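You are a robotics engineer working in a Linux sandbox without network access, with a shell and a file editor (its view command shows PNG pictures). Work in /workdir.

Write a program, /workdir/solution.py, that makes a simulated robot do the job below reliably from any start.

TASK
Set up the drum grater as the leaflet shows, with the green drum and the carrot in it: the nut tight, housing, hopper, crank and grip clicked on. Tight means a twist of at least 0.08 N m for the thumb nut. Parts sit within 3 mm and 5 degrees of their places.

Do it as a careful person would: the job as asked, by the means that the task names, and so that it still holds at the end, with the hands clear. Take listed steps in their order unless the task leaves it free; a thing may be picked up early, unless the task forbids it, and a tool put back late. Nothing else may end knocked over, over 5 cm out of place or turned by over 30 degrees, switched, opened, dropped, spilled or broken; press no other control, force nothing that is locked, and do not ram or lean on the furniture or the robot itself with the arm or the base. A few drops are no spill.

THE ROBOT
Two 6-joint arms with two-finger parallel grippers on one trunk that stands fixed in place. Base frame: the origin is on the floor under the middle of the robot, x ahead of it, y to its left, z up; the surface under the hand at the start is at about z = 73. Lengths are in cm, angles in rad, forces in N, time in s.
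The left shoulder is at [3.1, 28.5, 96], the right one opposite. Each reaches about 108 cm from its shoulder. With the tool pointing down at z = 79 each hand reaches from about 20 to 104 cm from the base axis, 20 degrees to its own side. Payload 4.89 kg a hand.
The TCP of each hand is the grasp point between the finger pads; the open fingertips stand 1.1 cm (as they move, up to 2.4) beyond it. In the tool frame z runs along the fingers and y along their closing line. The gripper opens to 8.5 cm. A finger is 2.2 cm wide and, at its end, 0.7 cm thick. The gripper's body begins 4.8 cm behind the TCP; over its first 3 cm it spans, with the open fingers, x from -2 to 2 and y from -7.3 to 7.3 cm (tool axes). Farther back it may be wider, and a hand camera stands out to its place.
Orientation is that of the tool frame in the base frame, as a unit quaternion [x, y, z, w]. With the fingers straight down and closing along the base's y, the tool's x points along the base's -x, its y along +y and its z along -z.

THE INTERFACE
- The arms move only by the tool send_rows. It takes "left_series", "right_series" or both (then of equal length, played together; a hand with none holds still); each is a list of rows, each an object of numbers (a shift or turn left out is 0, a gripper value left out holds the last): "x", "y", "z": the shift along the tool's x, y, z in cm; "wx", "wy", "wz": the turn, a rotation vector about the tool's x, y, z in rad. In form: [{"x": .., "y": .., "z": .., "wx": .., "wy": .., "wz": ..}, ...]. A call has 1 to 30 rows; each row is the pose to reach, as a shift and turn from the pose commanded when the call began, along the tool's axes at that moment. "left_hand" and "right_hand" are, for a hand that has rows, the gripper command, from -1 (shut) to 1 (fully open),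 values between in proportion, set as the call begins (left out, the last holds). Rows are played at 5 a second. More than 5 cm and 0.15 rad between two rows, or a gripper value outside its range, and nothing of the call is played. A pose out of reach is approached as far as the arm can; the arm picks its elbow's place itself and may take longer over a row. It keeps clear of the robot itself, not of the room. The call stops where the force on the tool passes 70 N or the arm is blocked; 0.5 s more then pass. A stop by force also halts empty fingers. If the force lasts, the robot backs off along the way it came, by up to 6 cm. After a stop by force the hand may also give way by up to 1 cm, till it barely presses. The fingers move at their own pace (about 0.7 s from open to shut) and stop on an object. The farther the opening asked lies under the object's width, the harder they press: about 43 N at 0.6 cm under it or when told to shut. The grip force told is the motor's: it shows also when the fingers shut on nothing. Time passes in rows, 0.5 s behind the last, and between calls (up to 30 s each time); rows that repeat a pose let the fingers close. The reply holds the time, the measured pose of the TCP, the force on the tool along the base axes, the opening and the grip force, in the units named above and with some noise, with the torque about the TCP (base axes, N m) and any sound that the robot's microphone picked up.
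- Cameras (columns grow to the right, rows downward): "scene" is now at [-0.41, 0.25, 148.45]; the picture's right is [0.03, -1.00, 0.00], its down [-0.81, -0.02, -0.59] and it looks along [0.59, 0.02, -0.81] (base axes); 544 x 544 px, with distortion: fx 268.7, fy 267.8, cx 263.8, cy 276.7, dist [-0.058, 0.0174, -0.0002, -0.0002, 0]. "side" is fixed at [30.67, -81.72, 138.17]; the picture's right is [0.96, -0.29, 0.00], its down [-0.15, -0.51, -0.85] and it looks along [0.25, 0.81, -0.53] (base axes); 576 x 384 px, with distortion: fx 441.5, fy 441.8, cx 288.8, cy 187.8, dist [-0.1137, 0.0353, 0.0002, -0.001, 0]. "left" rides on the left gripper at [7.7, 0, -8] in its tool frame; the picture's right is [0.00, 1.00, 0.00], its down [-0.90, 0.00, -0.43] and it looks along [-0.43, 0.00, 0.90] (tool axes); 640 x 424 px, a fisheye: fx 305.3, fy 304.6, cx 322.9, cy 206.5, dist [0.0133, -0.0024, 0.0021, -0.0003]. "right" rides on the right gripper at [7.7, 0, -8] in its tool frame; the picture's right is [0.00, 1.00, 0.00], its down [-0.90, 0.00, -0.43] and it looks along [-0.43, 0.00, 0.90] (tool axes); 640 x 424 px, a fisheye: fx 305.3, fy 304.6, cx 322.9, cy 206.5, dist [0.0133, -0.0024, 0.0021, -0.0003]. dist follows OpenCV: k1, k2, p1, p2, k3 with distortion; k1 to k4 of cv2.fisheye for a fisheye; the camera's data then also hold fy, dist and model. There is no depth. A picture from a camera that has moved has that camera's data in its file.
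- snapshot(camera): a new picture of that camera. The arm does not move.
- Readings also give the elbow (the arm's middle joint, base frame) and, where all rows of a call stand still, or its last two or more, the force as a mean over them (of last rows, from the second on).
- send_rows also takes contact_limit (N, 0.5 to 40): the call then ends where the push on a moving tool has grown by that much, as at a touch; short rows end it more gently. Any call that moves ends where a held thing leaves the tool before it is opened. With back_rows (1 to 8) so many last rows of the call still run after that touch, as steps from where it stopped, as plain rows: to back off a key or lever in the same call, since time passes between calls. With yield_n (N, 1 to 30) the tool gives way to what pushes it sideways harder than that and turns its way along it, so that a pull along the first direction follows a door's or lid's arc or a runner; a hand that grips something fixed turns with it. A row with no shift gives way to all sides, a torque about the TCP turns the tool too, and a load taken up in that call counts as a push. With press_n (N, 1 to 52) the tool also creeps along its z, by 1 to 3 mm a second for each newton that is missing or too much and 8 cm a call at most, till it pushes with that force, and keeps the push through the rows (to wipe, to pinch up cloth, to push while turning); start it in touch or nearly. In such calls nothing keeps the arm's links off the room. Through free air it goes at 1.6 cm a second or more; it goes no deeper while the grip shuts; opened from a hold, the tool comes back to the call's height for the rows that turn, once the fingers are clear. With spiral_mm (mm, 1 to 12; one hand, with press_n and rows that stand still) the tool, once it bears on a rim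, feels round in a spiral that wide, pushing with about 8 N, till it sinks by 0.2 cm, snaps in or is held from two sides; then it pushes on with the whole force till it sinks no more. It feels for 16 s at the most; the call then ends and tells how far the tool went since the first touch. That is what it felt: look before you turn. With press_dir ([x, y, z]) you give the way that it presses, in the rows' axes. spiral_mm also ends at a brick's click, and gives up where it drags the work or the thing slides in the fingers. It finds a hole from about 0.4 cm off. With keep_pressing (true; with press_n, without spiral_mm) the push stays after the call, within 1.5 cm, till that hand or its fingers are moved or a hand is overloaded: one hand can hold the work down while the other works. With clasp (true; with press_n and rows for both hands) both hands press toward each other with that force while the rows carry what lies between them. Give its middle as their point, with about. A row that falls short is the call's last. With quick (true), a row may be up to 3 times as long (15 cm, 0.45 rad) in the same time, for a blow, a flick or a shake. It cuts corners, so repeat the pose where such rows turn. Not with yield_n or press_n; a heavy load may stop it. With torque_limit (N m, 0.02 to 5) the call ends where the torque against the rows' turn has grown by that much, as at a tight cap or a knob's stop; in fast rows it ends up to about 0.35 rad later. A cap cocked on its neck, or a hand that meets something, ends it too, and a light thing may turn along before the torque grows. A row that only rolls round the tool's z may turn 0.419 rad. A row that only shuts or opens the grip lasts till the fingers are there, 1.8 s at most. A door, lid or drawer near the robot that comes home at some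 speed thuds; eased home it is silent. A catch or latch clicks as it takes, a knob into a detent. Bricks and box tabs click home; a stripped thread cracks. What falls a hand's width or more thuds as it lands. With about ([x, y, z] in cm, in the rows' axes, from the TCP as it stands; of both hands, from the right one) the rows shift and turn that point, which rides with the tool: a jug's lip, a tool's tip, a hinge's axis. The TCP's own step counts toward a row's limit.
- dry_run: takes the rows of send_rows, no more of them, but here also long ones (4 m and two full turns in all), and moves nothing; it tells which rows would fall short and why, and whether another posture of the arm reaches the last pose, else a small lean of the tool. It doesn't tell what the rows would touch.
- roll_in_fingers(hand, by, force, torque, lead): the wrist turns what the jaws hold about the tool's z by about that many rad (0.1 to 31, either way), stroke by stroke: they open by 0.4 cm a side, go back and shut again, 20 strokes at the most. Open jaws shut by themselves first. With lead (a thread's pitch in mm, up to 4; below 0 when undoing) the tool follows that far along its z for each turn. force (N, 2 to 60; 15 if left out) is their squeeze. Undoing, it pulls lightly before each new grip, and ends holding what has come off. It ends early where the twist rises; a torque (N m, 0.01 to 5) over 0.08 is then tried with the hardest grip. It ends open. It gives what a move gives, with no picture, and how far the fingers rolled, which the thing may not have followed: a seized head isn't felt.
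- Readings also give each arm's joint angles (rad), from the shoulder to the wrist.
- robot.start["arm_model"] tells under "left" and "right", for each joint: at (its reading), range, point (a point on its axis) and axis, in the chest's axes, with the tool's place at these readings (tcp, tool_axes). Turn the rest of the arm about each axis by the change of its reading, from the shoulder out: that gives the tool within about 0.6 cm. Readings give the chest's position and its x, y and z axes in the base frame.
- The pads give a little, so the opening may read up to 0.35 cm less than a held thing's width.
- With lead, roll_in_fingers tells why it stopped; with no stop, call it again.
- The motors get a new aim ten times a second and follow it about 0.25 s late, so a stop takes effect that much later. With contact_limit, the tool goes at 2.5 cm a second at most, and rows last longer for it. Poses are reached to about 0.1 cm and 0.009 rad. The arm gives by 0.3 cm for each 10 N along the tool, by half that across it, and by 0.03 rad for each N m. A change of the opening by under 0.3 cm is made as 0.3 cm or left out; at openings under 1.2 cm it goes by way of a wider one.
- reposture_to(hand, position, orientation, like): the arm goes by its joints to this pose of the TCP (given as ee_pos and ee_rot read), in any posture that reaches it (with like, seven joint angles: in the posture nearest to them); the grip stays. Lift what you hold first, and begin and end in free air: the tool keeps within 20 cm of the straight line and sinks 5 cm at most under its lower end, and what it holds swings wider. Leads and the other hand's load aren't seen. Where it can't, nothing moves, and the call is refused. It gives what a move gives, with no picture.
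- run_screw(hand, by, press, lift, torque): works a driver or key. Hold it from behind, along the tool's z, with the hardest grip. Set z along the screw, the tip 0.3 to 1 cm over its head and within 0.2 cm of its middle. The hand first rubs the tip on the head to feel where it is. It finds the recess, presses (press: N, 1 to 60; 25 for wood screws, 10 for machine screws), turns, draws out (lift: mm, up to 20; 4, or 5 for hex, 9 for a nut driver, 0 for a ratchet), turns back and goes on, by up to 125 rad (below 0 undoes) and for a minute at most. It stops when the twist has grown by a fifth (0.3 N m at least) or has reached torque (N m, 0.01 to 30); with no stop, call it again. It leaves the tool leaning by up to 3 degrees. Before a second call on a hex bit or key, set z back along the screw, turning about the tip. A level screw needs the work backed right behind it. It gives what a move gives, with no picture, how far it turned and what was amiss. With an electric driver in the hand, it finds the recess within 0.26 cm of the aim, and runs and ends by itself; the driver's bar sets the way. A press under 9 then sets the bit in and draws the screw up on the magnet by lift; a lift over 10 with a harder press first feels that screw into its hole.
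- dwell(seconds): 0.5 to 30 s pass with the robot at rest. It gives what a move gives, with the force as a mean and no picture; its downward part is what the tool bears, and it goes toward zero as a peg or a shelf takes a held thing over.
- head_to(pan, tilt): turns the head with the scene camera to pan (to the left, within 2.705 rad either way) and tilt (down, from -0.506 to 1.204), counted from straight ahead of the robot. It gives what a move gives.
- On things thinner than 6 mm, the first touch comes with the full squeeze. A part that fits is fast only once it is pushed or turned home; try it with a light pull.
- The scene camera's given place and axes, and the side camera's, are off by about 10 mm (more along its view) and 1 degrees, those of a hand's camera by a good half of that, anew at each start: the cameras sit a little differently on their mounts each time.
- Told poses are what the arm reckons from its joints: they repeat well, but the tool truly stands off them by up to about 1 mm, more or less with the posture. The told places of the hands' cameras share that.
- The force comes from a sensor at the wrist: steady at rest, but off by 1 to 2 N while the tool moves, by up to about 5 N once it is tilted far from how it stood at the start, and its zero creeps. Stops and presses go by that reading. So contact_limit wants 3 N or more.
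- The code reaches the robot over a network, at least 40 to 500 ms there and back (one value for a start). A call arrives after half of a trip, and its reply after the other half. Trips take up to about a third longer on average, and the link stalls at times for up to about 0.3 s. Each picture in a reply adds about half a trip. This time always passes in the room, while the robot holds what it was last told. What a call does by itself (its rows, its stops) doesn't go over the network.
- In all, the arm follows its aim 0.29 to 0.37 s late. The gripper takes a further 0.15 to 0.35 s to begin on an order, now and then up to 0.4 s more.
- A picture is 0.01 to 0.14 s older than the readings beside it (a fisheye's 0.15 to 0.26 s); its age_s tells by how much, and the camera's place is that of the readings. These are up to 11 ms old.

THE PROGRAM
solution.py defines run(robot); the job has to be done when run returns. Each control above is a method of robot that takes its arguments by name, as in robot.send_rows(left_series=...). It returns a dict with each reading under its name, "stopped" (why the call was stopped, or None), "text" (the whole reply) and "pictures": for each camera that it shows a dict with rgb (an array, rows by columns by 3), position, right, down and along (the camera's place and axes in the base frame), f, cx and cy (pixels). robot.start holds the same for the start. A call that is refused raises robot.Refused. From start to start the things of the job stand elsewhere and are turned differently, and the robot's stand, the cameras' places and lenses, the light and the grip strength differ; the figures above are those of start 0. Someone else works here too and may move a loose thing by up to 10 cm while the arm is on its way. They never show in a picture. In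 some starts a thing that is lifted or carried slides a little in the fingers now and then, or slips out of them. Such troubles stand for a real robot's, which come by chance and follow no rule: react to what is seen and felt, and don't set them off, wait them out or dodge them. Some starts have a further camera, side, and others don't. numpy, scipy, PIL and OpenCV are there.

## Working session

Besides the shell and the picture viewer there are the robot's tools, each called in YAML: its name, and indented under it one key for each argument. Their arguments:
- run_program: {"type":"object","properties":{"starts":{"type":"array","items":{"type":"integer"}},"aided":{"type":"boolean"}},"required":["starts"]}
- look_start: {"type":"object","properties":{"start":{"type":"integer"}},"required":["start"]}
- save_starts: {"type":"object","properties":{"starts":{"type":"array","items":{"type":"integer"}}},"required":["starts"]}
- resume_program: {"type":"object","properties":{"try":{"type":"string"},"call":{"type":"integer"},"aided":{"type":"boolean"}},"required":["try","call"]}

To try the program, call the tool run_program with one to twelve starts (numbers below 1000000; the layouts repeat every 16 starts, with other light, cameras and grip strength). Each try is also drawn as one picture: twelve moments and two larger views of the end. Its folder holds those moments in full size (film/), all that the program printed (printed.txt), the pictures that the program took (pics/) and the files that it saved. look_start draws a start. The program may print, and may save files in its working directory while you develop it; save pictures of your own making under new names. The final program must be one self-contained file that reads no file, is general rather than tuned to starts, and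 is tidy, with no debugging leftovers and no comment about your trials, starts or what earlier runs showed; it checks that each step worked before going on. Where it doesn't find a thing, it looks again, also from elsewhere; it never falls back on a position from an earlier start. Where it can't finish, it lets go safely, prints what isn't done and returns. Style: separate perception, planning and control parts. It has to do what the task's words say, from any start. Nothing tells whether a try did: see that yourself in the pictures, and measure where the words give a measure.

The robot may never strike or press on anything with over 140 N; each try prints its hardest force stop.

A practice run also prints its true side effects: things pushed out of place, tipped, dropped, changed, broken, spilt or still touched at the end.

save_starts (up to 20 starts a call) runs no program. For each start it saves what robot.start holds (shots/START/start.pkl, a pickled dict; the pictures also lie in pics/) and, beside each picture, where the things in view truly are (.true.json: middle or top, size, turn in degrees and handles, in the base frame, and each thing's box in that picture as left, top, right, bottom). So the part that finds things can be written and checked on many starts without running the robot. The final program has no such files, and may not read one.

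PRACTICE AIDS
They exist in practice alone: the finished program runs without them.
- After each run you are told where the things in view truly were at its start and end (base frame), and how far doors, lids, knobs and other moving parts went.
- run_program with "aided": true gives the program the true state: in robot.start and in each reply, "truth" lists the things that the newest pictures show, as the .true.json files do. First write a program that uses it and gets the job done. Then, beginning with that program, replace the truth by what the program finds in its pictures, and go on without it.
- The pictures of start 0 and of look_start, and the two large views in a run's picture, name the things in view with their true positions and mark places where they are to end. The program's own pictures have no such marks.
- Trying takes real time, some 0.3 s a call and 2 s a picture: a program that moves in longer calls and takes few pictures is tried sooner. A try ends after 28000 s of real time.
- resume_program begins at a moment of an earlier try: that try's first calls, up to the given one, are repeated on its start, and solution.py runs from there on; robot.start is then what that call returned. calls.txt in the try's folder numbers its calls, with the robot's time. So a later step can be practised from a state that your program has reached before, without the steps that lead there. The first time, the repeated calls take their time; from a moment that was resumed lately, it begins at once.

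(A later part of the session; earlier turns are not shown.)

```bash
cd /workdir; grep -n "racks()\|' rack\|rack:" src/*.py dev/*.py; cat dev/sv.py dev/lib.py dev/mk.sh dev/build.sh dev/run_dev.py; cat src/24_fit.py
```

```text
src/42_world.py:70:        return self.things([*names, 'pot', *self.racks()]) + carried
src/50_find.py:37:    for other_shape, where in world.things([name, 'pot', 'leaflet'] + world.racks()):
src/70_survey.py:102:                    world.poses[name.split()[-1] + ' rack:' + name] = rack_under(world, name)
exec(open('/workdir/dev/lib.py').read())
def truth(s):
    T={}
    for f in glob.glob(f'/workdir/shots/{s%16}/pics/*.true.json'):
        for t in json.load(open(f))['things']: T[t['name']]=t
    return T
NAMES={'bowl':'catch bowl','drum':'green grating drum','spare drum':'yellow grating drum','bush':'white bush','carrot':'carrot piece','pusher':'wooden pusher','housing':'grater housing','crank':'grater crank','nut':'thumb nut','grip':'black crank grip','hopper':'grater hopper','stand':'grater stand','leaflet':'grater leaflet','pot':'stock pot'}
def load(s):
    f=glob.glob(f'/workdir/runs/00[56]_start{s}/survey.pkl')[0]
    D=pickle.load(open(f,'rb'))
    mounts={h:Mount() for h in HANDS}
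    views=[View(p,mounts[h],round(g,1)) for h,p,g in D['raw']]
    for v,(h,_,_) in zip(views,D['raw']): v.hand=h
    return D,mounts,views
def loadcal(s):
    D,mounts,views=load(s)
    T,err=pickle.load(open(f'/workdir/dev/cal{s}.pkl','rb'))
    for h in mounts: mounts[h].error=err[h]
    for v in views: v.balance(board_points(T))
    w=World(D['start']); w.board=w.poses['stand']=T; w.level=T[2,3]
    for h in HANDS: w.joints[h]=np.array(D['start'][h+'_joint angles'])[[0,1,3,4,5,6]]; w.gaps[h]=8.5
    return w,mounts,views
def loadrun(run,ck='end'):
    R=pickle.load(open(f'/workdir/runs/{run}/raw.pkl','rb')); D=pickle.load(open(f'/workdir/runs/{run}/ck_{ck}.pkl','rb'))
    w=World.__new__(World); w.__dict__.update(D['world']); arms={}
    for h,d in w.arms.items(): arms[h]=Arm.__new__(Arm); arms[h].__dict__.update(d)
    for a in arms.values(): a.high[4]=2.5
    w.__dict__.setdefault('balked',[]); w.arms=arms; mounts={h:Mount() for h in HANDS}
    for h in HANDS: mounts[h].error=R['mounts'][h]
    V={}
    for n,h,p,g in R['raw']:
        V[n]=View(p,mounts[h],round(g,1)); V[n].balance(board_points(w.stand))
    return w,V
def rel(A,B):
    D=inverse(A)@B; return D[:3,3], (rotation_vector(D)/DEG).round(1)
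import glob,pickle,sys,json,time,os
for _f in sorted(glob.glob('/workdir/src/[0-9]*.py')):
    if _f.split('/')[-1][:2]<=os.environ.get('UPTO','99'): exec(compile(open(_f).read(),_f,'exec'))
from PIL import Image
np.set_printoptions(precision=3,suppress=True,linewidth=200)
def overlay(view,items,sz=380,pad=12,centre=None,half=None):
    tr=[Trace(s,T,view,3) for s,T in items]
    px=np.concatenate([t.pixels for t in tr])
    if centre is None:
        if len(px)==0: return np.zeros((sz,sz,3),np.uint8)
        centre=(px.min(0)+px.max(0))/2; half=(px.max(0)-px.min(0)).max()/2+pad
    k=sz/(2*half)
    M=np.array([[k,0,sz/2-k*centre[0]],[0,k,sz/2-k*centre[1]]])
    im=cv2.warpAffine(view.rgb,M,(sz,sz),flags=cv2.INTER_CUBIC)
    for t in tr:
        g,f=t.match(1.0)
        for p,q in zip(t.pixels@M[:,:2].T+M[:,2],f):
            cv2.circle(im,(int(p[0]*16),int(p[1]*16)),18,(0,255,0) if q>.25 else (0,90,255),-1,cv2.LINE_AA,4)
    return im[::-1,::-1].copy()
def sheet(ims,path,cols=5):
    h,w=ims[0].shape[:2]; rows=-(-len(ims)//cols)
    W=np.zeros((rows*h,cols*w,3),np.uint8)
    for i,m in enumerate(ims): W[i//cols*h:i//cols*h+h,i%cols*w:i%cols*w+w]=m
    Image.fromarray(W).save(path)
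#!/bin/bash
# usage: mk.sh "bowl housing" [resume checkpoint]
cd /workdir; echo "TODO='$1'.split(); RESUME='$2'" > /tmp/cfg.py; shift; shift; dev/build.sh dev/run_dev.py /tmp/cfg.py "$@"
#!/bin/bash
# usage: build.sh [extra file appended]
cd /workdir; cat src/[0-9]*.py > solution.py; for f in "$@"; do cat $f >> solution.py; done; python3 -m py_compile solution.py


# ---- development harness
import pickle,time,os,sys,traceback
from PIL import Image
np.set_printoptions(precision=3,suppress=True,linewidth=200)
LOG=open('log.txt','w'); _print=print; IMS=[]
def print(*a):
    LOG.write(' '.join(f'{x:.3f}' if isinstance(x,float) else str(x) for x in a)+'\n'); LOG.flush()
def overlay(view,items,sz=240,pad=20):
    tr=[Trace(s,T,view,3,b) for s,T,b in items]
    px=np.concatenate([t.pixels for t in tr])
    if len(px)==0: return np.zeros((sz,sz,3),np.uint8)
    centre=(px.min(0)+px.max(0))/2; half=(px.max(0)-px.min(0)).max()/2+pad
    k=sz/(2*half); M=np.array([[k,0,sz/2-k*centre[0]],[0,k,sz/2-k*centre[1]]])
    im=cv2.warpAffine(view.rgb,M,(sz,sz),flags=cv2.INTER_CUBIC)
    for t in tr:
        g,f=t.match(1.0)
        for p,q in zip(t.pixels@M[:,:2].T+M[:,2],f):
            cv2.circle(im,(int(p[0]*16),int(p[1]*16)),14,(0,255,0) if q>.25 else (0,90,255),-1,cv2.LINE_AA,4)
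    return im[::-1,::-1].copy()
class Proxy:
    def __init__(s,robot): s.r=robot; s.n=0; s.start=robot.start; s.Refused=robot.Refused; s.raw=[]
    def __getattr__(s,k):
        f=getattr(s.r,k)
        def call(**kw):
            if time.time()-T0>CAP: raise TimeoutError('cap')
            r=f(**kw); s.n+=1
            if k=='snapshot':
                s.raw.append((s.n,kw['camera'],r['pictures'][kw['camera']],W.gaps.get(kw['camera']))); print(f'  #{s.n} pic',kw['camera']); r.get('heard') and print('  # heard in snapshot',r['heard']); return r
            h='right' if ('right_series' in kw or kw.get('hand')=='right') else 'left'
            opts={a:(np.round(b,2) if not isinstance(b,(str,bool)) else b) for a,b in kw.items() if 'series' not in a}
            R=W.stand[:3,:3] if 'stand' in W.poses else np.eye(3)
            rows=len(kw.get(h+'_series',[]))
            known={'t','stopped','text','pictures','chest position','chest axes','head pan, tilt','truth'}
            extra={a:b for a,b in r.items() if a not in known and not a.startswith(('left','right','stopped'))}
            print(f'  #{s.n} t{r["t"]:.0f} {k if k!="send_rows" else ""} {h[0]}{rows}',' '.join(f'{a}={b}' for a,b in opts.items()),'F',np.round(np.array(r[h+'_force'])@R,1),'M',np.round(np.array(r[h+'_wrist_torque'])@R,2),'gap',r[h+'_finger_gap'],'P',carry(inverse(W.board),np.array(r[h+'_ee_pos'])).round(2) if (len(opts) or rows==4) and 'stand' in W.poses else '',('LF %s %s LP %s'%(np.round(np.array(r['left_force'])@R,1),np.round(np.array(r['left_wrist_torque'])@R,2),carry(inverse(W.board),np.array(r['left_ee_pos'])).round(2))) if W.steadying and (len(opts) or 'left_series' in kw and h=='right') else '',(r['stopped'] or '').replace('the force on the tool changed by as much as was asked','TOUCH').split(';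 the commanded')[0],extra or '')
            if os.path.exists('/workdir/dev/TEXT') and ('spiral_mm' in opts or k!='send_rows'): print('     ',[l for l in r['text'].split('\n') if not l.startswith(('left','right','chest','head','t:'))])
            return r
        return call
def hook(cls,name,after):
    f=getattr(cls,name)
    def g(self,*a,**k):
        before={n:W.where(n) for n in list(W.poses)+[h[0] for h in W.held.values() if h]}
        r=f(self,*a,**k); after(r,before,*a,**k); return r
    setattr(cls,name,g)
def show(label,name,views,before,q=None,pic=True):
    T=W.where(name); B=nearest_twin(name,before[name],T) if name in before else T; R=W.stand[:3,:3]
    d=offset(B,T,SHAPES[name].centre); bl=in_the_way(W.blockers(name),views,T[:3,3],SHAPES[name].radius+3)
    print(f' {label} {name} im{len(IMS)} q','%.2f'%(quality(SHAPES[name],T,views,bl) if q is None else q),'moved',(d[:3]@R).round(2),(d[3:]@R/DEG).round(1),'at',carry(inverse(W.board),T[:3,3]).round(2))
    for v in views if pic else []:
        im=overlay(v,[(SHAPES[name],T,bl)]); cv2.putText(im,f'{len(IMS)} {label} {name}',(3,14),0,.5,(255,255,0),1,cv2.LINE_AA); IMS.append(im)
hook(Scout,'examine',lambda r,b,hand,name:show('examine',name,r,b))
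hook(Scout,'confirm',lambda r,b,name,views:show('confirm',name,views[-1:],b))
hook(Scout,'follow_held',lambda r,b,hand,views:show('held' if r else 'SLID',W.held[hand][0],views,b))
_fs=Scout.fit_slid
def fs(self,hand,views):
    r=_fs(self,hand,views); CUR['views']=views; u=self.fit_unslid(hand,views); d=offset(self.gripped[hand],inverse(W.tools[hand])@r[1],carry(inverse(self.gripped[hand]),Z*1.5))
    print(' fit_slid',len(views),'views unslid %.2f slid %.2f'%(u[0],r[0]),'by',d[:3].round(2),(d[3:]/DEG).round(0),'gap',W.gaps[hand]); return r
Scout.fit_slid=fs
hook(Scout,'find_held',lambda r,b,hand:show('FOUND' if r else 'NOTFOUND',W.held[hand][0],CUR['views'],b))
hook(Scout,'measure_fitted',lambda r,b,name,views,sh,tu,*a:show('fitted' if sh!=0.3 else 'seated',name,views[-1:] if sh!=0.3 else views,b,r,pic=sh==0.3 or name==CUR.get('base')))
hook(Scout,'measure_stand',lambda r,b,views:show('stand','stand',views[-1:],b,r,pic=CUR.get('base')=='stand'))
hook(Scout,'seated',lambda r,b,name,views:print(' SEATED',name,r,np.round(SEATS[name].miss(W,W.poses[name])*np.array([1,1,1/DEG]),2) if name in W.poses else 'lost'))
hook(Fitter,'advance',lambda r,b,hand,name,beyond:print(' advanced',name,'short',JOB.fitter.short_of(name)))
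hook(Fitter,'slide_in',lambda r,b,hand,name:print(' slid in',name,r,'short',JOB.fitter.short_of(name)))
hook(Fitter,'push_harder',lambda r,b,hand,name,most:print(' CLICK',name,r,'grip force',JOB.body.reading['left_grasp_force'],JOB.body.reading['right_grasp_force']))
hook(Fitter,'press_home',lambda r,b,name:print(' PRESSED HOME',name,r))
hook(Fitter,'squeeze_grip',lambda r,b:print(' SQUEEZED',r))
hook(Fitter,'screw_on',lambda r,b,hold,begun:print(' SCREWED',r,'short',JOB.fitter.short_of('nut')))
hook(Handler,'hand_over',lambda r,b,giver:print(' HANDED OVER by',giver,r))
hook(Scout,'hunt',lambda r,b,name:print(' HUNTED',name,carry(inverse(W.board),W.poses[name][:3,3]),W.poses[name][2,:3]))
hook(Scout,'review',lambda r,b,name,views:r and print(' REVIEW moved'))
hook(Handler,'pick',lambda r,b,name,hold,views:print(' picked',name,hold.hand,'tilt',hold.grasp.tilt,'w',hold.grasp.width,'open',hold.opening))
CUR={}; CAP=5000
def finish(proxy,body):
    pickle.dump(dict(raw=proxy.raw,mounts={h:m.error for h,m in body.mounts.items()}),open('raw.pkl','wb'))
    for k in range(0,len(IMS),40):
        ims=IMS[k:k+40]; S=np.zeros((240*-(-len(ims)//8),1920,3),np.uint8)
        for i,m in enumerate(ims): S[i//8*240:i//8*240+240,i%8*240:i%8*240+240]=m
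        Image.fromarray(S).save(f'ov{k//40}.png')
def world_state(w): return dict(w.__dict__,arms={h:a.__dict__ for h,a in w.arms.items()})
def checkpoint(tag,proxy,body):
    print(f'== {tag} after call {proxy.n} real {time.time()-T0:.0f} cpu {time.process_time():.0f}')
    pickle.dump(dict(world=world_state(W),mounts={h:m.error for h,m in body.mounts.items()},n=proxy.n),open(f'ck_{tag}.pkl','wb'))
def restore(path,proxy):
    D=pickle.load(open(path,'rb')); w=World.__new__(World); w.__dict__.update(D['world']); arms={}
    for h,d in w.arms.items(): arms[h]=Arm.__new__(Arm); arms[h].__dict__.update(d)
    w.arms=arms; w.__dict__.setdefault('balked',[])
    if 'board' not in w.__dict__:
        w.board=w.stand; w.level=w.board[2,3]; w.fitted=['stand','bowl','housing','drum']; w.poses['drum']=w.where('drum'); w.held['left']=None; w.steadying=True
    job=Job(proxy,w); proxy.n=D['n']
    for h in HANDS: job.body.mounts[h].error=D['mounts'][h]
    return job
_step=Job.step
def step(self,name):
    CUR['base']=SEATS[name].base; checkpoint(name,self.body.robot,self.body); _step(self,name)
Job.step=step
_init=Job.__init__
def init(self,robot,world=None):
    global W,JOB
    _init(self,robot,world); W=self.world; JOB=self
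Job.__init__=init
_run=run
def run(robot):
    global T0
    proxy=Proxy(robot); T0=time.time()
    try:
        if not TODO: _run(proxy)
        else:
            job=restore(RESUME,proxy) if RESUME else Job(proxy)
            if not RESUME: job.prepare()
            for name in TODO: job.step(name)
        checkpoint('end',proxy,JOB.body)
    except Exception:
        print(traceback.format_exc()); _print(traceback.format_exc()[-400:])
    finally:
        finish(proxy,JOB.body); _print('real',round(time.time()-T0),'cpu',round(time.process_time()))


def stiffness(shifts, turns, R=np.eye(3)):
    """The weight of a pose that is known within these spreads along and about the axes of R."""
    W = np.zeros((6, 6))
    W[:3, :3] = R @ np.diag(np.ones(3) / np.square(shifts)) @ R.T
    W[3:, 3:] = R @ np.diag(np.ones(3) / np.square(turns)) @ R.T
    return W


LOOSE = stiffness(3.0, 1.0)
ROUGH = (10, 8, 6, 5, 4, 3, 3, 2, 2, 1.5, 1.5, 1, 1, 1)   # by how many pixels edges may be off, step by step
COARSE, FINE = (5, 4, 3, 2.5, 2, 1.5, 1.2, 1, 1), (2.5, 2, 1.5, 1.2, 1, 1)


def offset(T, goal, point):
    """The shift of a point of the part, and the turn, that take pose T to the goal."""
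    return np.concatenate([carry(goal, point) - carry(T, point), rotation_vector(goal @ inverse(T))])


def refine(shape, T, views, blurs=COARSE, prior=LOOSE, blockers=(), expected=None, calibrate=False, pivot=None):
    """Moves a pose until the shape's edges lie on the edges in the views.

    The prior draws it to the expected pose. With calibrate, the cameras' mounts are fitted too."""
    expected = T if expected is None else expected
    pivot = shape.centre if pivot is None else pivot
    mounts = list({id(v.mount): v.mount for v in views}.values()) if calibrate else []
    size = 6 + 6 * len(mounts)
    for blur in blurs:
        centre = carry(T, pivot)
        H, g = np.zeros((size, size)), np.zeros(size)
        H[:6, :6], g[:6] = prior + stiffness(1.0, 0.3), prior @ offset(T, expected, pivot)
        for i, mount in enumerate(mounts):
            at = slice(6 + 6 * i, 12 + 6 * i)
            H[at, at] = stiffness((0.35, 0.35, 1.0), 0.008)
            g[at] = H[at, at] @ offset(mount.error, np.eye(4), np.zeros(3))
        for view in views:
            trace = Trace(shape, T, view, int(2.5 * blur + 1), blockers)
            gaps, fit = trace.match(blur)
            slopes = trace.slopes @ view.camera[:3, :3].T
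            J = np.zeros((len(gaps), size))
            J[:, :6] = np.hstack([slopes, np.cross(trace.points - centre, slopes)])
            if calibrate:
                first = 6 + 6 * mounts.index(view.mount)
                J[:, first:first + 6] = -np.hstack([trace.slopes, np.cross(trace.local, trace.slopes)])
            weights = trace.weights * fit / (2.5 * blur) ** 2
            H += J.T @ (J * weights[:, None])
            g += J.T @ (weights * gaps)
        step = np.linalg.solve(H, g)
        T = shift(step[:3]) @ turn(step[3:6], centre) @ T
        for i, mount in enumerate(mounts):
            mount.error = mount.error @ shift(step[6 + 6 * i:9 + 6 * i]) @ turn(step[9 + 6 * i:12 + 6 * i])
    return T


def quality(shape, T, views, blockers=()):
    """How well the views bear a pose out, from 0 to about 0.8; a true one gets 0.45 or more."""
    total, count = 0.0, 0.0
    for view in views:
        trace = Trace(shape, T, view, 3, blockers)
        if trace.share < 0.12:
            continue
        edges = np.average(trace.match(1.0)[1], weights=trace.weights + 1e-9)
        eye = view.camera[:3, 3]
        faces = shape.seen_faces(carry(inverse(T), eye))
        points = carry(T, shape.face_points[faces])
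        keep = view.shows(view.project(points))
        for blocker, where in blockers:
            keep[keep] = ~blocker.hides(carry(inverse(where), eye), carry(inverse(where), points[keep]))
        columns, rows = np.round(view.project(points[keep])).astype(int).T
        colours = shape.face_colours[faces[keep]]
        agree = view.colour_maps()[colours, rows, columns][colours != ANY]
        colour = (agree.sum() + 2) / (len(agree) + 2)
        total += trace.share * edges * min(1.0, colour / 0.8)
        count += trace.share
    return total / max(count, min(0.3 * len(views), 0.8), 1e-9)


def best_views(views, point, count):
    """The nearest views that show a point."""
    seen = [v for v in views if v.shows(v.project(point + 1.5 * np.array([X, -X, Y, -Y, 0 * X]))).sum() >= 3]
    return sorted(seen, key=lambda v: np.linalg.norm(v.camera[:3, 3] - point))[:count]


def search(shape, views, rotations, middles, offsets, step):
    """Scores for the shape in each rotation, with its middle at that one of middles plus each offset."""
    scores = np.zeros((len(rotations), len(offsets)), np.float32)
    middle = middles.mean(axis=0)
    for view in views:
        eye = view.camera[:3, 3]
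        towards = np.einsum('kji,kj->ki', rotations, eye - middles)
        sketches = [shape.sketch(d) for d in (towards @ DIRECTIONS.T).argmax(axis=1)]
        edges, faces = (np.array(column) for column in zip(*sketches))

        def seen_at(points):
            return view.project((points - shape.centre) @ rotations.transpose(0, 2, 1) + middles[:, None])

        height, width = view.usable.shape
        moves = np.round(view.project(middle + offsets) - view.project(middle)).astype(np.int32)

        def gather(maps, layers, pixels):
            pixels = np.round(np.clip(pixels, 0, [width - 1, height - 1])).astype(np.int32)
            starts = (layers.astype(np.int32) * height + pixels[..., 1]) * width + pixels[..., 0]
            total = np.zeros(scores.shape, np.float32)
            for column in starts.T:
                total += maps.take(column[:, None] + (moves[:, 1] * width + moves[:, 0]), mode='clip')
            return total / starts.shape[1]

        pixels = seen_at(shape.edge_points[edges])
        ways = seen_at(shape.edge_points[edges] + 0.01 * shape.edge_ways[edges]) - pixels
        bins = np.round(np.arctan2(ways[..., 1], ways[..., 0]) / (np.pi / 8)).astype(int) % 8
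        spread = 0.5 * step * view.focal[0] / np.linalg.norm(eye - middle)
        maps = view.edge_maps(min((1, 2, 4, 7), key=lambda s: abs(s - spread)))
        colour = gather(view.colour_maps(), shape.face_colours[faces], seen_at(shape.face_points[faces]))
        scores += gather(maps, bins, pixels) / 255 * np.minimum(1, 0.1 + colour)
    return scores / len(views)


def grid_step(shape):
    return float(np.clip(0.13 * shape.radius, 0.35, 1.5))


def attitudes(name, anyhow=False):
    """The rotations in which a part may lie: at rest with any heading, or propped up anyhow."""
    shape = SHAPES[name]
    fine = min(1.3 * grid_step(shape) / shape.radius, 20 * DEG)
    ups = RESTS[name]
    if anyhow:
        ups = sphere(int(4 * np.pi / (1.3 * fine) ** 2))
        if shape.folds == ROUND:
            ups = [np.array([np.sin(a), 0, np.cos(a)]) for a in np.linspace(0, np.pi, int(np.pi / fine) + 1)]
        elif shape.folds > 1:
            ups = ups[np.abs(np.arctan2(ups[:, 1], ups[:, 0])) <= np.pi / shape.folds]
    rotations = []
    for up in ups:
        sweep = 2 * np.pi / (shape.folds if abs(up[2]) > 0.999 else 1)
        level = turn(swing(up, Z) if up[2] > -0.999 else X * np.pi)[:3, :3]
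        rotations += [turn(Z * a)[:3, :3] @ level for a in np.arange(0, sweep, fine * (1.3 if anyhow else 1))]
    return np.array(rotations)


def alike(name, A, B, distance, angle):
    """Whether two poses put a part in the same place, apart from turns that leave it looking the same."""
    shape = SHAPES[name]
    if np.linalg.norm(carry(A, shape.centre) - carry(B, shape.centre)) > distance:
        return False
    return apart(A, nearest_twin(name, B, A))[1] < angle


def roll_to(T, like):
    """The turn about its own z axis that brings a pose nearest to another."""
    R = T[:3, :3].T @ like[:3, :3]
    return float(np.arctan2(R[1, 0] - R[0, 1], R[0, 0] + R[1, 1]))


def nearest_twin(name, T, like):
    """Of the poses that look like T, the one that is turned least from another pose."""
    folds, angle = SHAPES[name].folds, roll_to(T, like)
    return T @ turn(Z * (angle if folds == ROUND else np.round(angle * folds / (2 * np.pi)) * 2 * np.pi / folds))


def candidates(name, views, spots, tile, levels, anyhow=False, count=6):
    """The likeliest poses of a part on square tiles around the spots; levels gives the ground at a spot."""
    shape, rotations = SHAPES[name], attitudes(name, anyhow)
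    step = grid_step(shape)
    line = np.arange(-tile / 2, tile / 2, step) + step / 2
    offsets = np.array([(x, y, 0) for x in line for y in line])
    rise = -((shape.corners - shape.centre) @ rotations[:, 2].T).min(axis=0)
    colour = shape.face_colours.min()
    found = []
    for spot in spots:
        heights = levels(spot)
        near = best_views(views, np.array([*spot, heights[0] + np.median(rise)]), 3)
        if not near or not worth_searching(near[0], colour, np.array([*spot, heights[0] + 1]), tile + shape.radius):
            continue
        for height in heights + ([heights[0] + RESTING_ON[name]] if name in RESTING_ON else []):
            middles = np.column_stack([np.tile(spot, (len(rise), 1)), height + rise])
            scores = search(shape, near, rotations, middles, offsets, step)
            for k in np.argsort(-scores.max(axis=1))[:4]:
                middle = middles[k] + offsets[scores[k].argmax()]
                found.append((scores[k].max(), height, pose(rotations[k], middle - rotations[k] @ shape.centre)))
    kept = []
    for _, height, T in sorted(found, key=lambda f: -f[0])[:30 * count]:
        if len(kept) < count and not any(h == height and alike(name, T, K, 1.0 + step, 28 * DEG) for h, K in kept):
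            kept.append((height, T))
    return [T for _, T in kept]


def worth_searching(view, colour, point, size):
    """Whether anything of this colour shows around a point."""
    column, row = view.project(point)
    reach = 0.7 * size * view.focal[0] / np.linalg.norm(view.camera[:3, 3] - point)
    patch = view.colour_maps()[colour, max(0, int(row - reach)):max(0, int(row + reach)) + 1,
                               max(0, int(column - reach)):max(0, int(column + reach)) + 1]
    return patch.sum() > 12


def settle(name, guesses, views, blockers=(), prior=LOOSE):
    """Refines each guess; gives (quality, pose), the best first."""
    shape, results = SHAPES[name], []
    for T in guesses:
        near = best_views(views, carry(T, shape.centre), 4)
        around = in_the_way(blockers, near, carry(T, shape.centre), shape.radius)
        T = refine(shape, T, near, COARSE, prior, around)
        results.append((quality(shape, T, near, around), T))
    return sorted(results, key=lambda r: -r[0])


def in_the_way(blockers, views, point, radius):
    """The blockers that come near a line of sight to a point."""
    def near(shape, T, eye):
        centre = carry(T, shape.centre)
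        share = np.clip((centre - eye) @ (point - eye) / np.sum((point - eye) ** 2), 0, 1)
        return np.linalg.norm(eye + share * (point - eye) - centre) < shape.radius + radius

    return [(shape, T) for shape, T in blockers if any(near(shape, T, v.camera[:3, 3]) for v in views)]


def board_points(board):
    grid = np.array(list(itertools.product(np.linspace(-0.95, 0.95, 30), np.linspace(-0.9, 0.9, 14), (0,))))
    return carry(board, grid * [*BOARD_HALF, 0] + [*BOARD_MIDDLE, 0])
```

```bash
cd /workdir; cat src/80_work.py
```

```text
class Handler:
    """Takes loose parts up and sets them down."""

    def __init__(self, body, scout):
        self.body, self.scout, self.world = body, scout, body.world
        self.grasps = {}

    def grip(self, name, hold, tool):
        """Goes in from where the hand stands back, shuts the fingers and checks that they stop at the part's width.

        On a part that sits in its seat the hand gives way as they shut, so that it leaves the stand unloaded."""
        body, hand = self.body, hold.hand
        body.line(hand, tool @ shift(0, 0, 1 - BACK_OFF))
        blocked = body.line(hand, tool, 0.5, contact_limit=8) or apart(body.tool(hand), tool)[0] > 0.4
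        if not blocked and SEATS[name].begun(self.world, hold.part):
            body.rest(hand, 10, opening=0, yield_n=2)
        elif not blocked:
            body.rest(hand, 2, opening=0)
        if blocked or abs(self.world.gaps[hand] - hold.grasp.width) > 0.45:
            self.world.balked.append((hand, tool))
            self.open_and_back_off(hand, hold.opening)
            raise Setback(f'the fingers missed the {name}')

    def take(self, name, hold, T):
        """Takes hold of a part at a pose. The pads centre it between them and set it square to them."""
        world, hand = self.world, hold.hand
        self.grip(name, hold, hold.moved_with(name, T))
        planned = inverse(hold.grasp.tool)
        off = nearest_twin(name, inverse(self.body.tool(hand)) @ T, planned) @ hold.grasp.tool
        self.scout.gripped[hand] = shift(off[0, 3], 0, off[2, 3]) @ turn(Y * rotation_vector(off)[1]) @ planned
        self.grasps[hand], self.scout.usual_fit[hand] = hold.grasp, 0.65
        world.poses.pop(name, None)
        world.held = {hand: (name, self.scout.gripped[hand]), other(hand): None}

    def pick(self, name, hold, views):
        body, world, hand = self.body, self.world, hold.hand
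        body.park(other(hand))
        body.travel(hand, hold.tool @ shift(0, 0, -BACK_OFF), hold.opening)
        self.scout.confirm(name, views + [body.picture(hand)])
        self.take(name, hold, world.poses[name])
        taken_at = body.tool(hand)
        if body.line(hand, shift(-4 * hold.way) @ taken_at, 0.5, contact_limit=7):
            if not self.has_lost(hand):
                body.line(hand, taken_at, 0.3, contact_limit=5)
                self.let_go(hand, hold.opening)
            raise Setback(f'the {name} could not be lifted')
        self.check_hold(hand, [body.picture(hand)])

    def hand_over(self, giver):
        """Passes the held part to the other hand, which takes it as its seat needs it; tells whether that is possible."""
        body, world, taker = self.body, self.world, other(giver)
        name = world.held[giver][0]
        plan = taker in SEATS[name].hands and plan_handover(world, name, giver, self.present_grasp(giver))
        if not plan:
            return False
        _, show, take = plan
        self.release_drum()
        body.park(taker)
        body.travel(giver, show.tool)
        body.travel(taker, take.tool @ shift(0, 0, -BACK_OFF), take.opening)
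        self.check_hold(giver, [body.picture(giver), body.picture(taker)])
        self.take(name, take, world.where(name))
        self.open_and_back_off(giver, show.opening)
        self.check_hold(taker, [body.picture(taker), body.picture(giver)])
        return True

    def has_lost(self, hand):
        return self.world.gaps[hand] < self.grasps[hand].width - max(0.25, 0.3 * self.grasps[hand].width)

    def check_hold(self, hand, views):
        if self.has_lost(hand):
            raise Setback(f'the {self.world.held[hand][0]} has slipped out of the fingers')
        if not self.scout.follow_held(hand, views):
            raise Setback(f'the {self.world.held[hand][0]} has slid in the fingers')

    def look_over(self, hand):
        """Finds out whether and how a hand still holds its part; tells whether that is known now."""
        self.body.rest(hand, 3)
        seen = not self.has_lost(hand) and self.scout.find_held(hand)
        if self.has_lost(hand):
            self.note_loss(hand)
        elif self.world.gaps[hand] < self.grasps[hand].width - 0.25:
            self.grasps[hand] = self.present_grasp(hand)
        return seen

    def present_grasp(self, hand):
        """The planned grasp or, if the part has slid, the one that the hand has now."""
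        (name, lies), planned = self.world.held[hand], self.grasps[hand]
        if alike(name, lies, inverse(planned.tool), 0.25, 4 * DEG):
            return planned
        lies = nearest_twin(name, lies, inverse(planned.tool))
        return Grasp(inverse(lies), min(planned.width, self.world.gaps[hand] + 0.1), angle_between(lies[:3, 2], -Z) / DEG, planned.cost)

    def open_and_back_off(self, hand, opening):
        self.body.rest(hand, 2, opening)
        self.body.back_off(hand, BACK_OFF)

    def let_go(self, hand, opening):
        world = self.world
        name = world.held[hand][0]
        world.poses[name], world.held[hand] = world.where(name), None
        self.open_and_back_off(hand, opening)

    def note_loss(self, hand):
        """Opens a hand that its part has slipped from, and leaves the part to be searched for."""
        name = self.world.held[hand][0]
        self.let_go(hand, self.grasps[hand].opening(1.0))
        self.scout.lose(name)

    def tool_for(self, hand, T, like):
        """The tool's pose that puts the held part at a pose, turned as nearly as can be like another."""
        name, lies = self.world.held[hand]
        return nearest_twin(name, T, like @ lies) @ inverse(lies)

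    def set_down(self, hold):
        body, hand = self.body, hold.hand
        body.travel(hand, shift(0, 0, 4) @ hold.tool)
        if self.has_lost(hand):
            raise Setback(f'the {self.world.held[hand][0]} has slipped out of the fingers')
        self.scout.follow_held(hand, [body.picture(hand)])
        tool = self.tool_for(hand, hold.part, hold.tool)
        if not body.line(hand, shift(0, 0, 0.8) @ tool, 0.5, contact_limit=6):
            body.line(hand, shift(0, 0, -0.6) @ tool, 0.1, contact_limit=4)
        self.let_go(hand, hold.opening)

    def put_aside(self, hand):
        """Sets the held part down at a free place."""
        name = self.world.held[hand][0]
        self.body.park(other(hand))
        hold = resting_hold(Space(self.world, hand), name, self.present_grasp(hand))
        if not hold:
            raise Setback(f'there is no place to set the {name} down')
        self.set_down(hold)

    def lower(self, hand):
        """Lets the held part down where the hand is, until it touches, and lets it go."""
        self.body.line(hand, shift(0, 0, -40) @ self.body.tool(hand), 0.5, contact_limit=4)
        self.let_go(hand, self.grasps[hand].opening(1.0))

    def plan(self, name):
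        """How to take a loose part and where to leave it; the left hand lets the drum go if it is needed or in the way."""
        world, plans = self.world, []
        if carry(inverse(world.stand), world.poses[name][:3, 3])[0] < -3:
            self.release_drum()
        for T in ends_swapped(name, world.poses[name]):
            world.poses[name] = T
            plans.append((*plan_transfer(world, name), T))
        cost, take, leave, world.poses[name] = min(plans, key=lambda plan: plan[0])
        if world.steadying and cost > 9:
            self.release_drum()
            return self.plan(name)
        return take, leave

    def take_up(self, name):
        """Takes a loose part up; gives where it is to be left."""
        world = self.world
        take, leave = self.plan(name)
        planned = world.poses[name]
        views = self.scout.examine(take.hand if take else self.scout.free_hand(planned[:3, 3]), name)
        if self.scout.review(name, views) or not take or not alike(name, planned, world.poses[name], 0.4, 5 * DEG):
            take, leave = self.plan(name)
        if not take:
            raise Setback(f'there is no way to take the {name}')
        self.pick(name, take, views)
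        return leave

    def fetch(self, name):
        """Gets a part into a hand, held so that it can go to its seat."""
        world = self.world
        for _ in range(5):
            leave = None if world.holder(name) else self.take_up(name)
            hand = world.holder(name)
            if isinstance(leave, Hold):
                self.set_down(leave)
            elif leave != 'other hand' and self.seat_hold(hand) or self.hand_over(hand):
                return
            else:
                self.put_aside(hand)
        raise Setback(f'the {name} cannot be held as its seat needs it')

    def seat_hold(self, hand):
        """The hold with which a hand can bring its part to the seat, or None."""
        name = self.world.held[hand][0]
        if hand not in SEATS[name].hands:
            return None
        return seat_site(seat_space(self.world, hand, name), name, [self.present_grasp(hand)]).best()

    def retake(self, name):
        """Takes hold of a part that is partly in its seat; gives the hold."""
        world, seat = self.world, SEATS[name]
        for hand in seat.hands:
            hold = seat_site(Space(world, hand, [name], making_way=True), name, at=world.poses[name]).best()
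            if hold:
                self.body.park(other(hand))
                self.body.travel(hand, hold.tool @ shift(0, 0, -BACK_OFF), hold.opening)
                return hold
        raise Setback(f'there is no way to take the {name} in its seat')

    def release_drum(self):
        if self.world.steadying:
            self.world.steadying = False
            self.open_and_back_off('left', 7.5)

    def steady_drum(self, name):
        """Holds the drum in the housing by its flange, and pushes it home, for a part that goes on at its other end."""
        if not self.world.steadying:
            self.scout.measure_base(name, self.scout.look_at_seat('bush'))
            true_up(self.world)
            hold = steadying_hold(self.world)
            if not hold:
                raise Setback('there is no way to steady the drum')
            self.body.park('right')
            self.body.travel('left', hold.tool @ shift(0, 0, -BACK_OFF), hold.opening)
            self.grip('drum', hold, hold.tool)
            self.world.steadying = True
        self.body.lean('left', SEATS['drum'].way(self.world))


THREAD_PITCH = 0.125
FREE_RUN = 26.0   # how far in rad a nut that has just caught can be spun on without meeting the crank
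TIGHT = 0.2       # the twist in N m to which it is done up


class Screwing:
    """The strokes of a hand that holds the nut at the shaft."""

    def __init__(self, body, hold):
        world, seat = body.world, SEATS['nut']
        self.body, self.hand, self.opening = body, hold.hand, hold.opening
        self.axis, self.centre, self.nominal = seat.way(world), seat.home(world)[:3, 3], body.tool(hold.hand)
        tight = shift(self.axis * (seat.miss(world, world.where('nut'))[0] + 0.2)) @ self.nominal
        self.first, self.last = free_turn(Space(world, self.hand), tight, self.axis, self.centre, self.opening)

    @property
    def angle(self):
        middle = (self.first + self.last) / 2
        return middle + rotation_vector(self.body.tool(self.hand) @ inverse(turn(self.axis * middle) @ self.nominal)) @ self.axis

    def swing_to(self, goal, step, **options):
        """Turns the hand to an angle, going forward with the thread; gives the reason if it was stopped."""
        begun = self.angle
        angles = np.linspace(begun, goal, 2 + int(abs(goal - begun) / step))[1:]
        depths = ((self.body.tool(self.hand) - self.nominal)[:3, 3] @ self.axis
                  + THREAD_PITCH / (2 * np.pi) * np.maximum(angles - begun, 0))
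        return self.body.play(self.hand, [shift(self.axis * d) @ turn(self.axis * a, self.centre) @ self.nominal
                                          for a, d in zip(angles, depths)], **options)

    def catch(self):
        """Presses the nut on the thread while turning it; tells whether it then holds against a light pull."""
        body, hand = self.body, self.hand
        for _ in range(2):
            self.swing_to(max(self.first, self.last - 4.0), 0.14)
            misread = np.clip(-body.wrench(hand)[0] @ self.axis, 0, 3)
            self.swing_to(self.last, 0.14, **body.pressing(hand, self.axis, 5 + misread))
            if body.holds_together(self.axis):
                return True
            body.lean('left', -self.axis)
            body.touch(hand, self.axis, 1.0)
        return False

    def new_grip(self):
        self.body.rest(self.hand, 1, self.opening)
        self.swing_to(self.first, 0.4, quick=True)
        self.body.rest(self.hand, 3, 0)
        self.body.zero(self.hand)

    def twist(self):
        """The steady twist against turning on."""
        self.body.rest(self.hand, 4)
        return -self.body.twist(self.hand, self.axis, self.centre)

    def snug(self):
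        """Turns on in small steps; tells whether the twist rose to a tight one, which goes away as the fingers open."""
        for _ in range(8):
            self.swing_to(self.angle + 0.04, 0.02)
            twist = self.twist()
            if twist > TIGHT:
                self.body.rest(self.hand, 1, self.opening)
                if twist - self.twist() > 0.7 * TIGHT:
                    return True
                self.body.zero(self.hand)
                self.body.rest(self.hand, 3, 0)
        return False

    def tighten(self, free_run, has_lost):
        """Turns the nut on, quickly while it is sure to run free; tells whether it came to take a tight twist."""
        turned = 0.0
        while turned < 2.5 * FREE_RUN:
            if self.angle > self.last - 0.15:
                self.new_grip()
                if has_lost(self.hand):
                    return False
            begun = self.angle
            if turned + self.last - begun < free_run:
                stopped = self.swing_to(self.last, 0.4, quick=True, torque_limit=1.5 * TIGHT)
            else:
                stopped = self.swing_to(self.last, 0.14, torque_limit=TIGHT)
            if stopped and self.snug():
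                return True
            turned += max(self.angle - begun, 0.5) + 8 * bool(stopped)
        return False


class Fitter:
    """Puts parts in their seats."""

    def __init__(self, body, scout, handler):
        self.body, self.scout, self.handler, self.world = body, scout, handler, body.world

    def short_of(self, name):
        """How far the held part still is from where it is to be let go."""
        return SEATS[name].miss(self.world, self.world.where(name))[0] - SEATS[name].drop

    def line_up(self, hand, name):
        """Brings the held part before its seat, measuring both; gives the hold at the seat."""
        body, world, scout, handler, seat = self.body, self.world, self.scout, self.handler, SEATS[name]
        hold = handler.seat_hold(hand)
        if not hold:
            raise Setback(f'the {name} cannot reach its seat as it is held')

        def before_seat(distance):
            return shift(-seat.way(world) * (seat.lead + distance)) @ handler.tool_for(hand, seat.release(world), hold.tool)

        body.park(other(hand))
        room = Space(world, hand).clearance(world.arms[hand].solve([before_seat(STANDOFF + d) for d in (3, 2, 1)]),
                                            world.gaps[hand], world.held[hand])
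        body.travel(hand, before_seat(STANDOFF + 3 - np.append(room > 0.5, True).argmax()))
        views = [body.picture(hand)]
        handler.check_hold(hand, views)
        scout.measure_base(name, views)
        body.line(hand, before_seat(STANDOFF), 1.5)
        now = [body.picture(hand)]
        if name == 'drum':
            mouth = carry(world.poses['housing'], -5.0 * X)
            now += filter(None, [scout.look('right', mouth, 22, np.arctan2(world.stand[1, 1], world.stand[0, 1]) + 0.5, 55 * DEG)])
        handler.check_hold(hand, now)
        scout.measure_base(name, views + now)
        body.park(other(hand))
        body.line(hand, before_seat(0.3), 1.0)
        return hold

    def advance(self, hand, name, beyond):
        """Moves the held part toward a little beyond its place, until it touches."""
        seat, body = SEATS[name], self.body
        distance = self.short_of(name) + beyond
        for stretch, pace in ((distance - 2.5, 0.35), (min(distance, 2.5), 0.12)):
            if stretch > 0 and body.line(hand, shift(seat.way(self.world) * stretch) @ body.tool(hand), pace, contact_limit=5):
                return

    def wiggle(self, hand, way, radius):
        """Pushes lightly while giving way sideways, going round a small circle and rocking about the way."""
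        body = self.body
        middle, across = body.eased(hand, way), axes(way, Z + 0.1 * X)[:, :2]
        centre = self.world.where(self.world.held[hand][0])[:3, 3]
        phases = np.linspace(0, 2 * np.pi, 10) if radius else []
        poses = [shift(radius * across @ [np.cos(a), np.sin(a)]) @ turn(way * 0.25 * radius * np.sin(2 * a), centre) @ middle
                 for a in phases]
        body.play(hand, poses + [middle] * 4, **body.pressing(hand, way, 6))

    def slide_in(self, hand, name):
        """Slides the held part into its seat, feeling round where it is held up; tells whether it got there."""
        seat, way = SEATS[name], SEATS[name].way(self.world)
        slack = 0.2 if name == 'bowl' else 0.35
        beyond = 0 if seat.drop else -0.15 if name == 'drum' else 0.3
        self.advance(hand, name, beyond)
        radii = [0, 0.08, 0.15]
        while radii and self.short_of(name) > slack and not seat.drop and not self.handler.has_lost(hand):
            before, radius = self.short_of(name), radii.pop(0)
            if radius and before > seat.lead - 0.5:
                self.body.press(hand, way, 6, 3, spiral_mm=4)
                radii = []
            else:
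                self.wiggle(hand, way, radius)
            if slack < self.short_of(name) < before - 0.4:
                self.advance(hand, name, beyond)
                radii = [0, 0.08, 0.15]
        return self.short_of(name) < slack + 0.25 and not self.handler.has_lost(hand)

    def push_harder(self, hand, name, most):
        """Pushes harder and harder until a part clicks; tells whether it did."""
        body, way = self.body, SEATS[name].way(self.world)
        if name == 'crank':
            return self.clasp_crank(way, most)
        for force in np.arange(18, most + 4, 4.5):
            if not body.clicked:
                body.press(hand, way, force, 4)
        body.press(hand, way, 1.5, 4)
        return body.clicked

    def clasp_crank(self, way, most):
        """Pushes the crank against the left hand, in small steps so that the stand never takes much of the push."""
        body, pushes = self.body, [0.0]
        while not body.clicked and pushes[-1] < most and (len(pushes) < 6 or pushes[-1] > pushes[-4] + 1.5):
            pushes.append(body.clasp(way, max(0, pushes[-1]) + 5))
        push = pushes[-1]
        for _ in range(12):
            if push > 2:
                push = body.clasp(way, max(0.5, push - 7))
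        return body.clicked

    def before_push(self, name):
        """Takes a hand before a part that sits in its seat, for one of pushes_on; gives the hold and the tool's pose for it."""
        body, world = self.body, self.world
        true_up(world)
        hold = push_hold(world, name)
        if not hold:
            raise Setback(f'there is no way to push the {name} home')
        body.park(other(hold.hand))
        body.travel(hold.hand, hold.tool @ shift(0, 0, -BACK_OFF), hold.opening)
        self.scout.measure_base(name, [body.picture(hold.hand)])
        return hold, hold.moved_with(name, seated_pose(world, name))

    def brace_drum(self):
        """Changes the left hand's hold on the drum's flange for a touch on its end."""
        body, way = self.body, SEATS['drum'].way(self.world)
        body.rest('left', 2, 7.5)
        pads = carry(body.tool('left'), gripper_corners(5.0)[:16])
        overlap = ((pads - SEATS['drum'].home(self.world)[:3, 3]) @ way).max()
        body.line('left', shift(-way * (overlap + 0.4)) @ body.tool('left'), 1.0)
        body.rest('left', 3, 5.0)
        body.touch('left', way, 0.8)

    def press_home(self, name):
        """Pushes with the ends of the fingers on a part that sits in its seat; tells whether it clicked."""
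        body, backed = self.body, name == 'crank'
        hold, tool = self.before_push(name)
        if backed:
            self.brace_drum()
        body.line(hold.hand, tool @ shift(0, 0, -2), 1.5)
        body.line(hold.hand, tool, 0.3, contact_limit=5)
        body.tare(hold.hand)
        clicked = body.touch(hold.hand, SEATS[name].way(self.world), 1.0) and self.push_harder(hold.hand, name, 36)
        body.back_off(hold.hand, BACK_OFF)
        self.handler.release_drum()
        return clicked

    def squeeze_grip(self):
        """Squeezes grip and crank together in one hand, which leaves the stand unloaded; tells whether the grip clicked."""
        self.handler.release_drum()
        hold, tool = self.before_push('grip')
        self.handler.grip('grip', hold, tool)
        self.body.rest(hold.hand, 2)
        self.handler.open_and_back_off(hold.hand, hold.opening)
        return self.body.clicked

    def screw_on(self, hold, begun):
        """Screws the held nut on, which may be on the thread already; tells whether it got tight."""
        screwing, slanting = Screwing(self.body, hold), hold.grasp.tilt > 5
        if not begun:
            if slanting:   # the force sensor's zero changes as a slanting hand swings round
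                screwing.swing_to(screwing.last, 0.14)
                self.body.tare(hold.hand)
            self.advance(hold.hand, 'nut', -0.5)
            if not screwing.catch():
                self.withdraw(hold.hand, 'nut')
                raise Setback('the nut did not catch the thread')
        return screwing.tighten(0 if begun or slanting else FREE_RUN - 4, self.handler.has_lost)

    def refit_housing(self):
        """Presses the housing on again after its clip has come undone."""
        self.handler.release_drum()
        self.body.popped = self.body.undone = False
        clicked = self.press_home('hopper' if 'hopper' in self.world.fitted else 'housing')
        if not clicked and self.scout.standing_proud('housing', self.scout.look_at_seat('housing')):
            self.body.popped = True
            raise Setback('the housing has come undone')

    def withdraw(self, hand, name):
        seat = SEATS[name]
        distance = seat.lead + STANDOFF - self.short_of(name)
        if distance > 0:
            self.body.line(hand, shift(-seat.way(self.world) * distance) @ self.body.tool(hand), 0.4, contact_limit=12)

    def take_to_seat(self, name):
        """Gets a part before its seat, or takes it where it is in there already; gives the hold and which of these it was."""
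        world, handler, seat = self.world, self.handler, SEATS[name]
        if not seat.backed:
            handler.release_drum()
        if not world.holder(name) and name not in world.poses:
            self.scout.hunt(name)
        true_up(world)
        begun = not world.holder(name) and seat.begun(world, world.poses[name])
        if not begun:
            handler.fetch(name)
        if seat.backed:
            handler.steady_drum(name)
        if begun:
            hold = handler.retake(name)
            handler.take(name, hold, world.poses[name])
        else:
            hold = self.line_up(world.holder(name), name)
        self.body.tare(hold.hand)
        return hold, begun

    def put_in(self, name):
        """Brings a part home and lets it go; tells whether it was felt or heard to become fast, if it has to."""
        world, seat = self.world, SEATS[name]
        hold, begun = self.take_to_seat(name)
        if name == 'nut':
            fast = self.screw_on(hold, begun)
        elif self.slide_in(hold.hand, name):
            fast = not seat.clicks or name != 'grip' and self.push_harder(hold.hand, name, 30)
        else:
            self.withdraw(hold.hand, name)
            raise Setback(f'the {name} did not go into its seat')
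        if name == 'drum':
            world.poses[name], world.held[hold.hand], world.steadying = world.where(name), None, True
        else:
            self.handler.let_go(hold.hand, hold.opening)
        if seat.clicks or seat.drop:
            world.poses[name] = seated_pose(world, name)
        if seat.clicks and not fast:
            fast = self.squeeze_grip() if name == 'grip' else self.press_home(name)
        return fast

    def fit(self, name):
        """One attempt at one of the leaflet's steps."""
        world, scout, seat = self.world, self.scout, SEATS[name]
        fast = self.put_in(name)
        if name == 'housing':
            self.body.popped = self.body.undone
        views = scout.look_at_seat(name)
        if not scout.seated(name, views) or not fast and (not seat.clicks or scout.standing_proud(name, views)):
            raise Setback(f'the {name} is not home')
        world.fitted.append(name)
```

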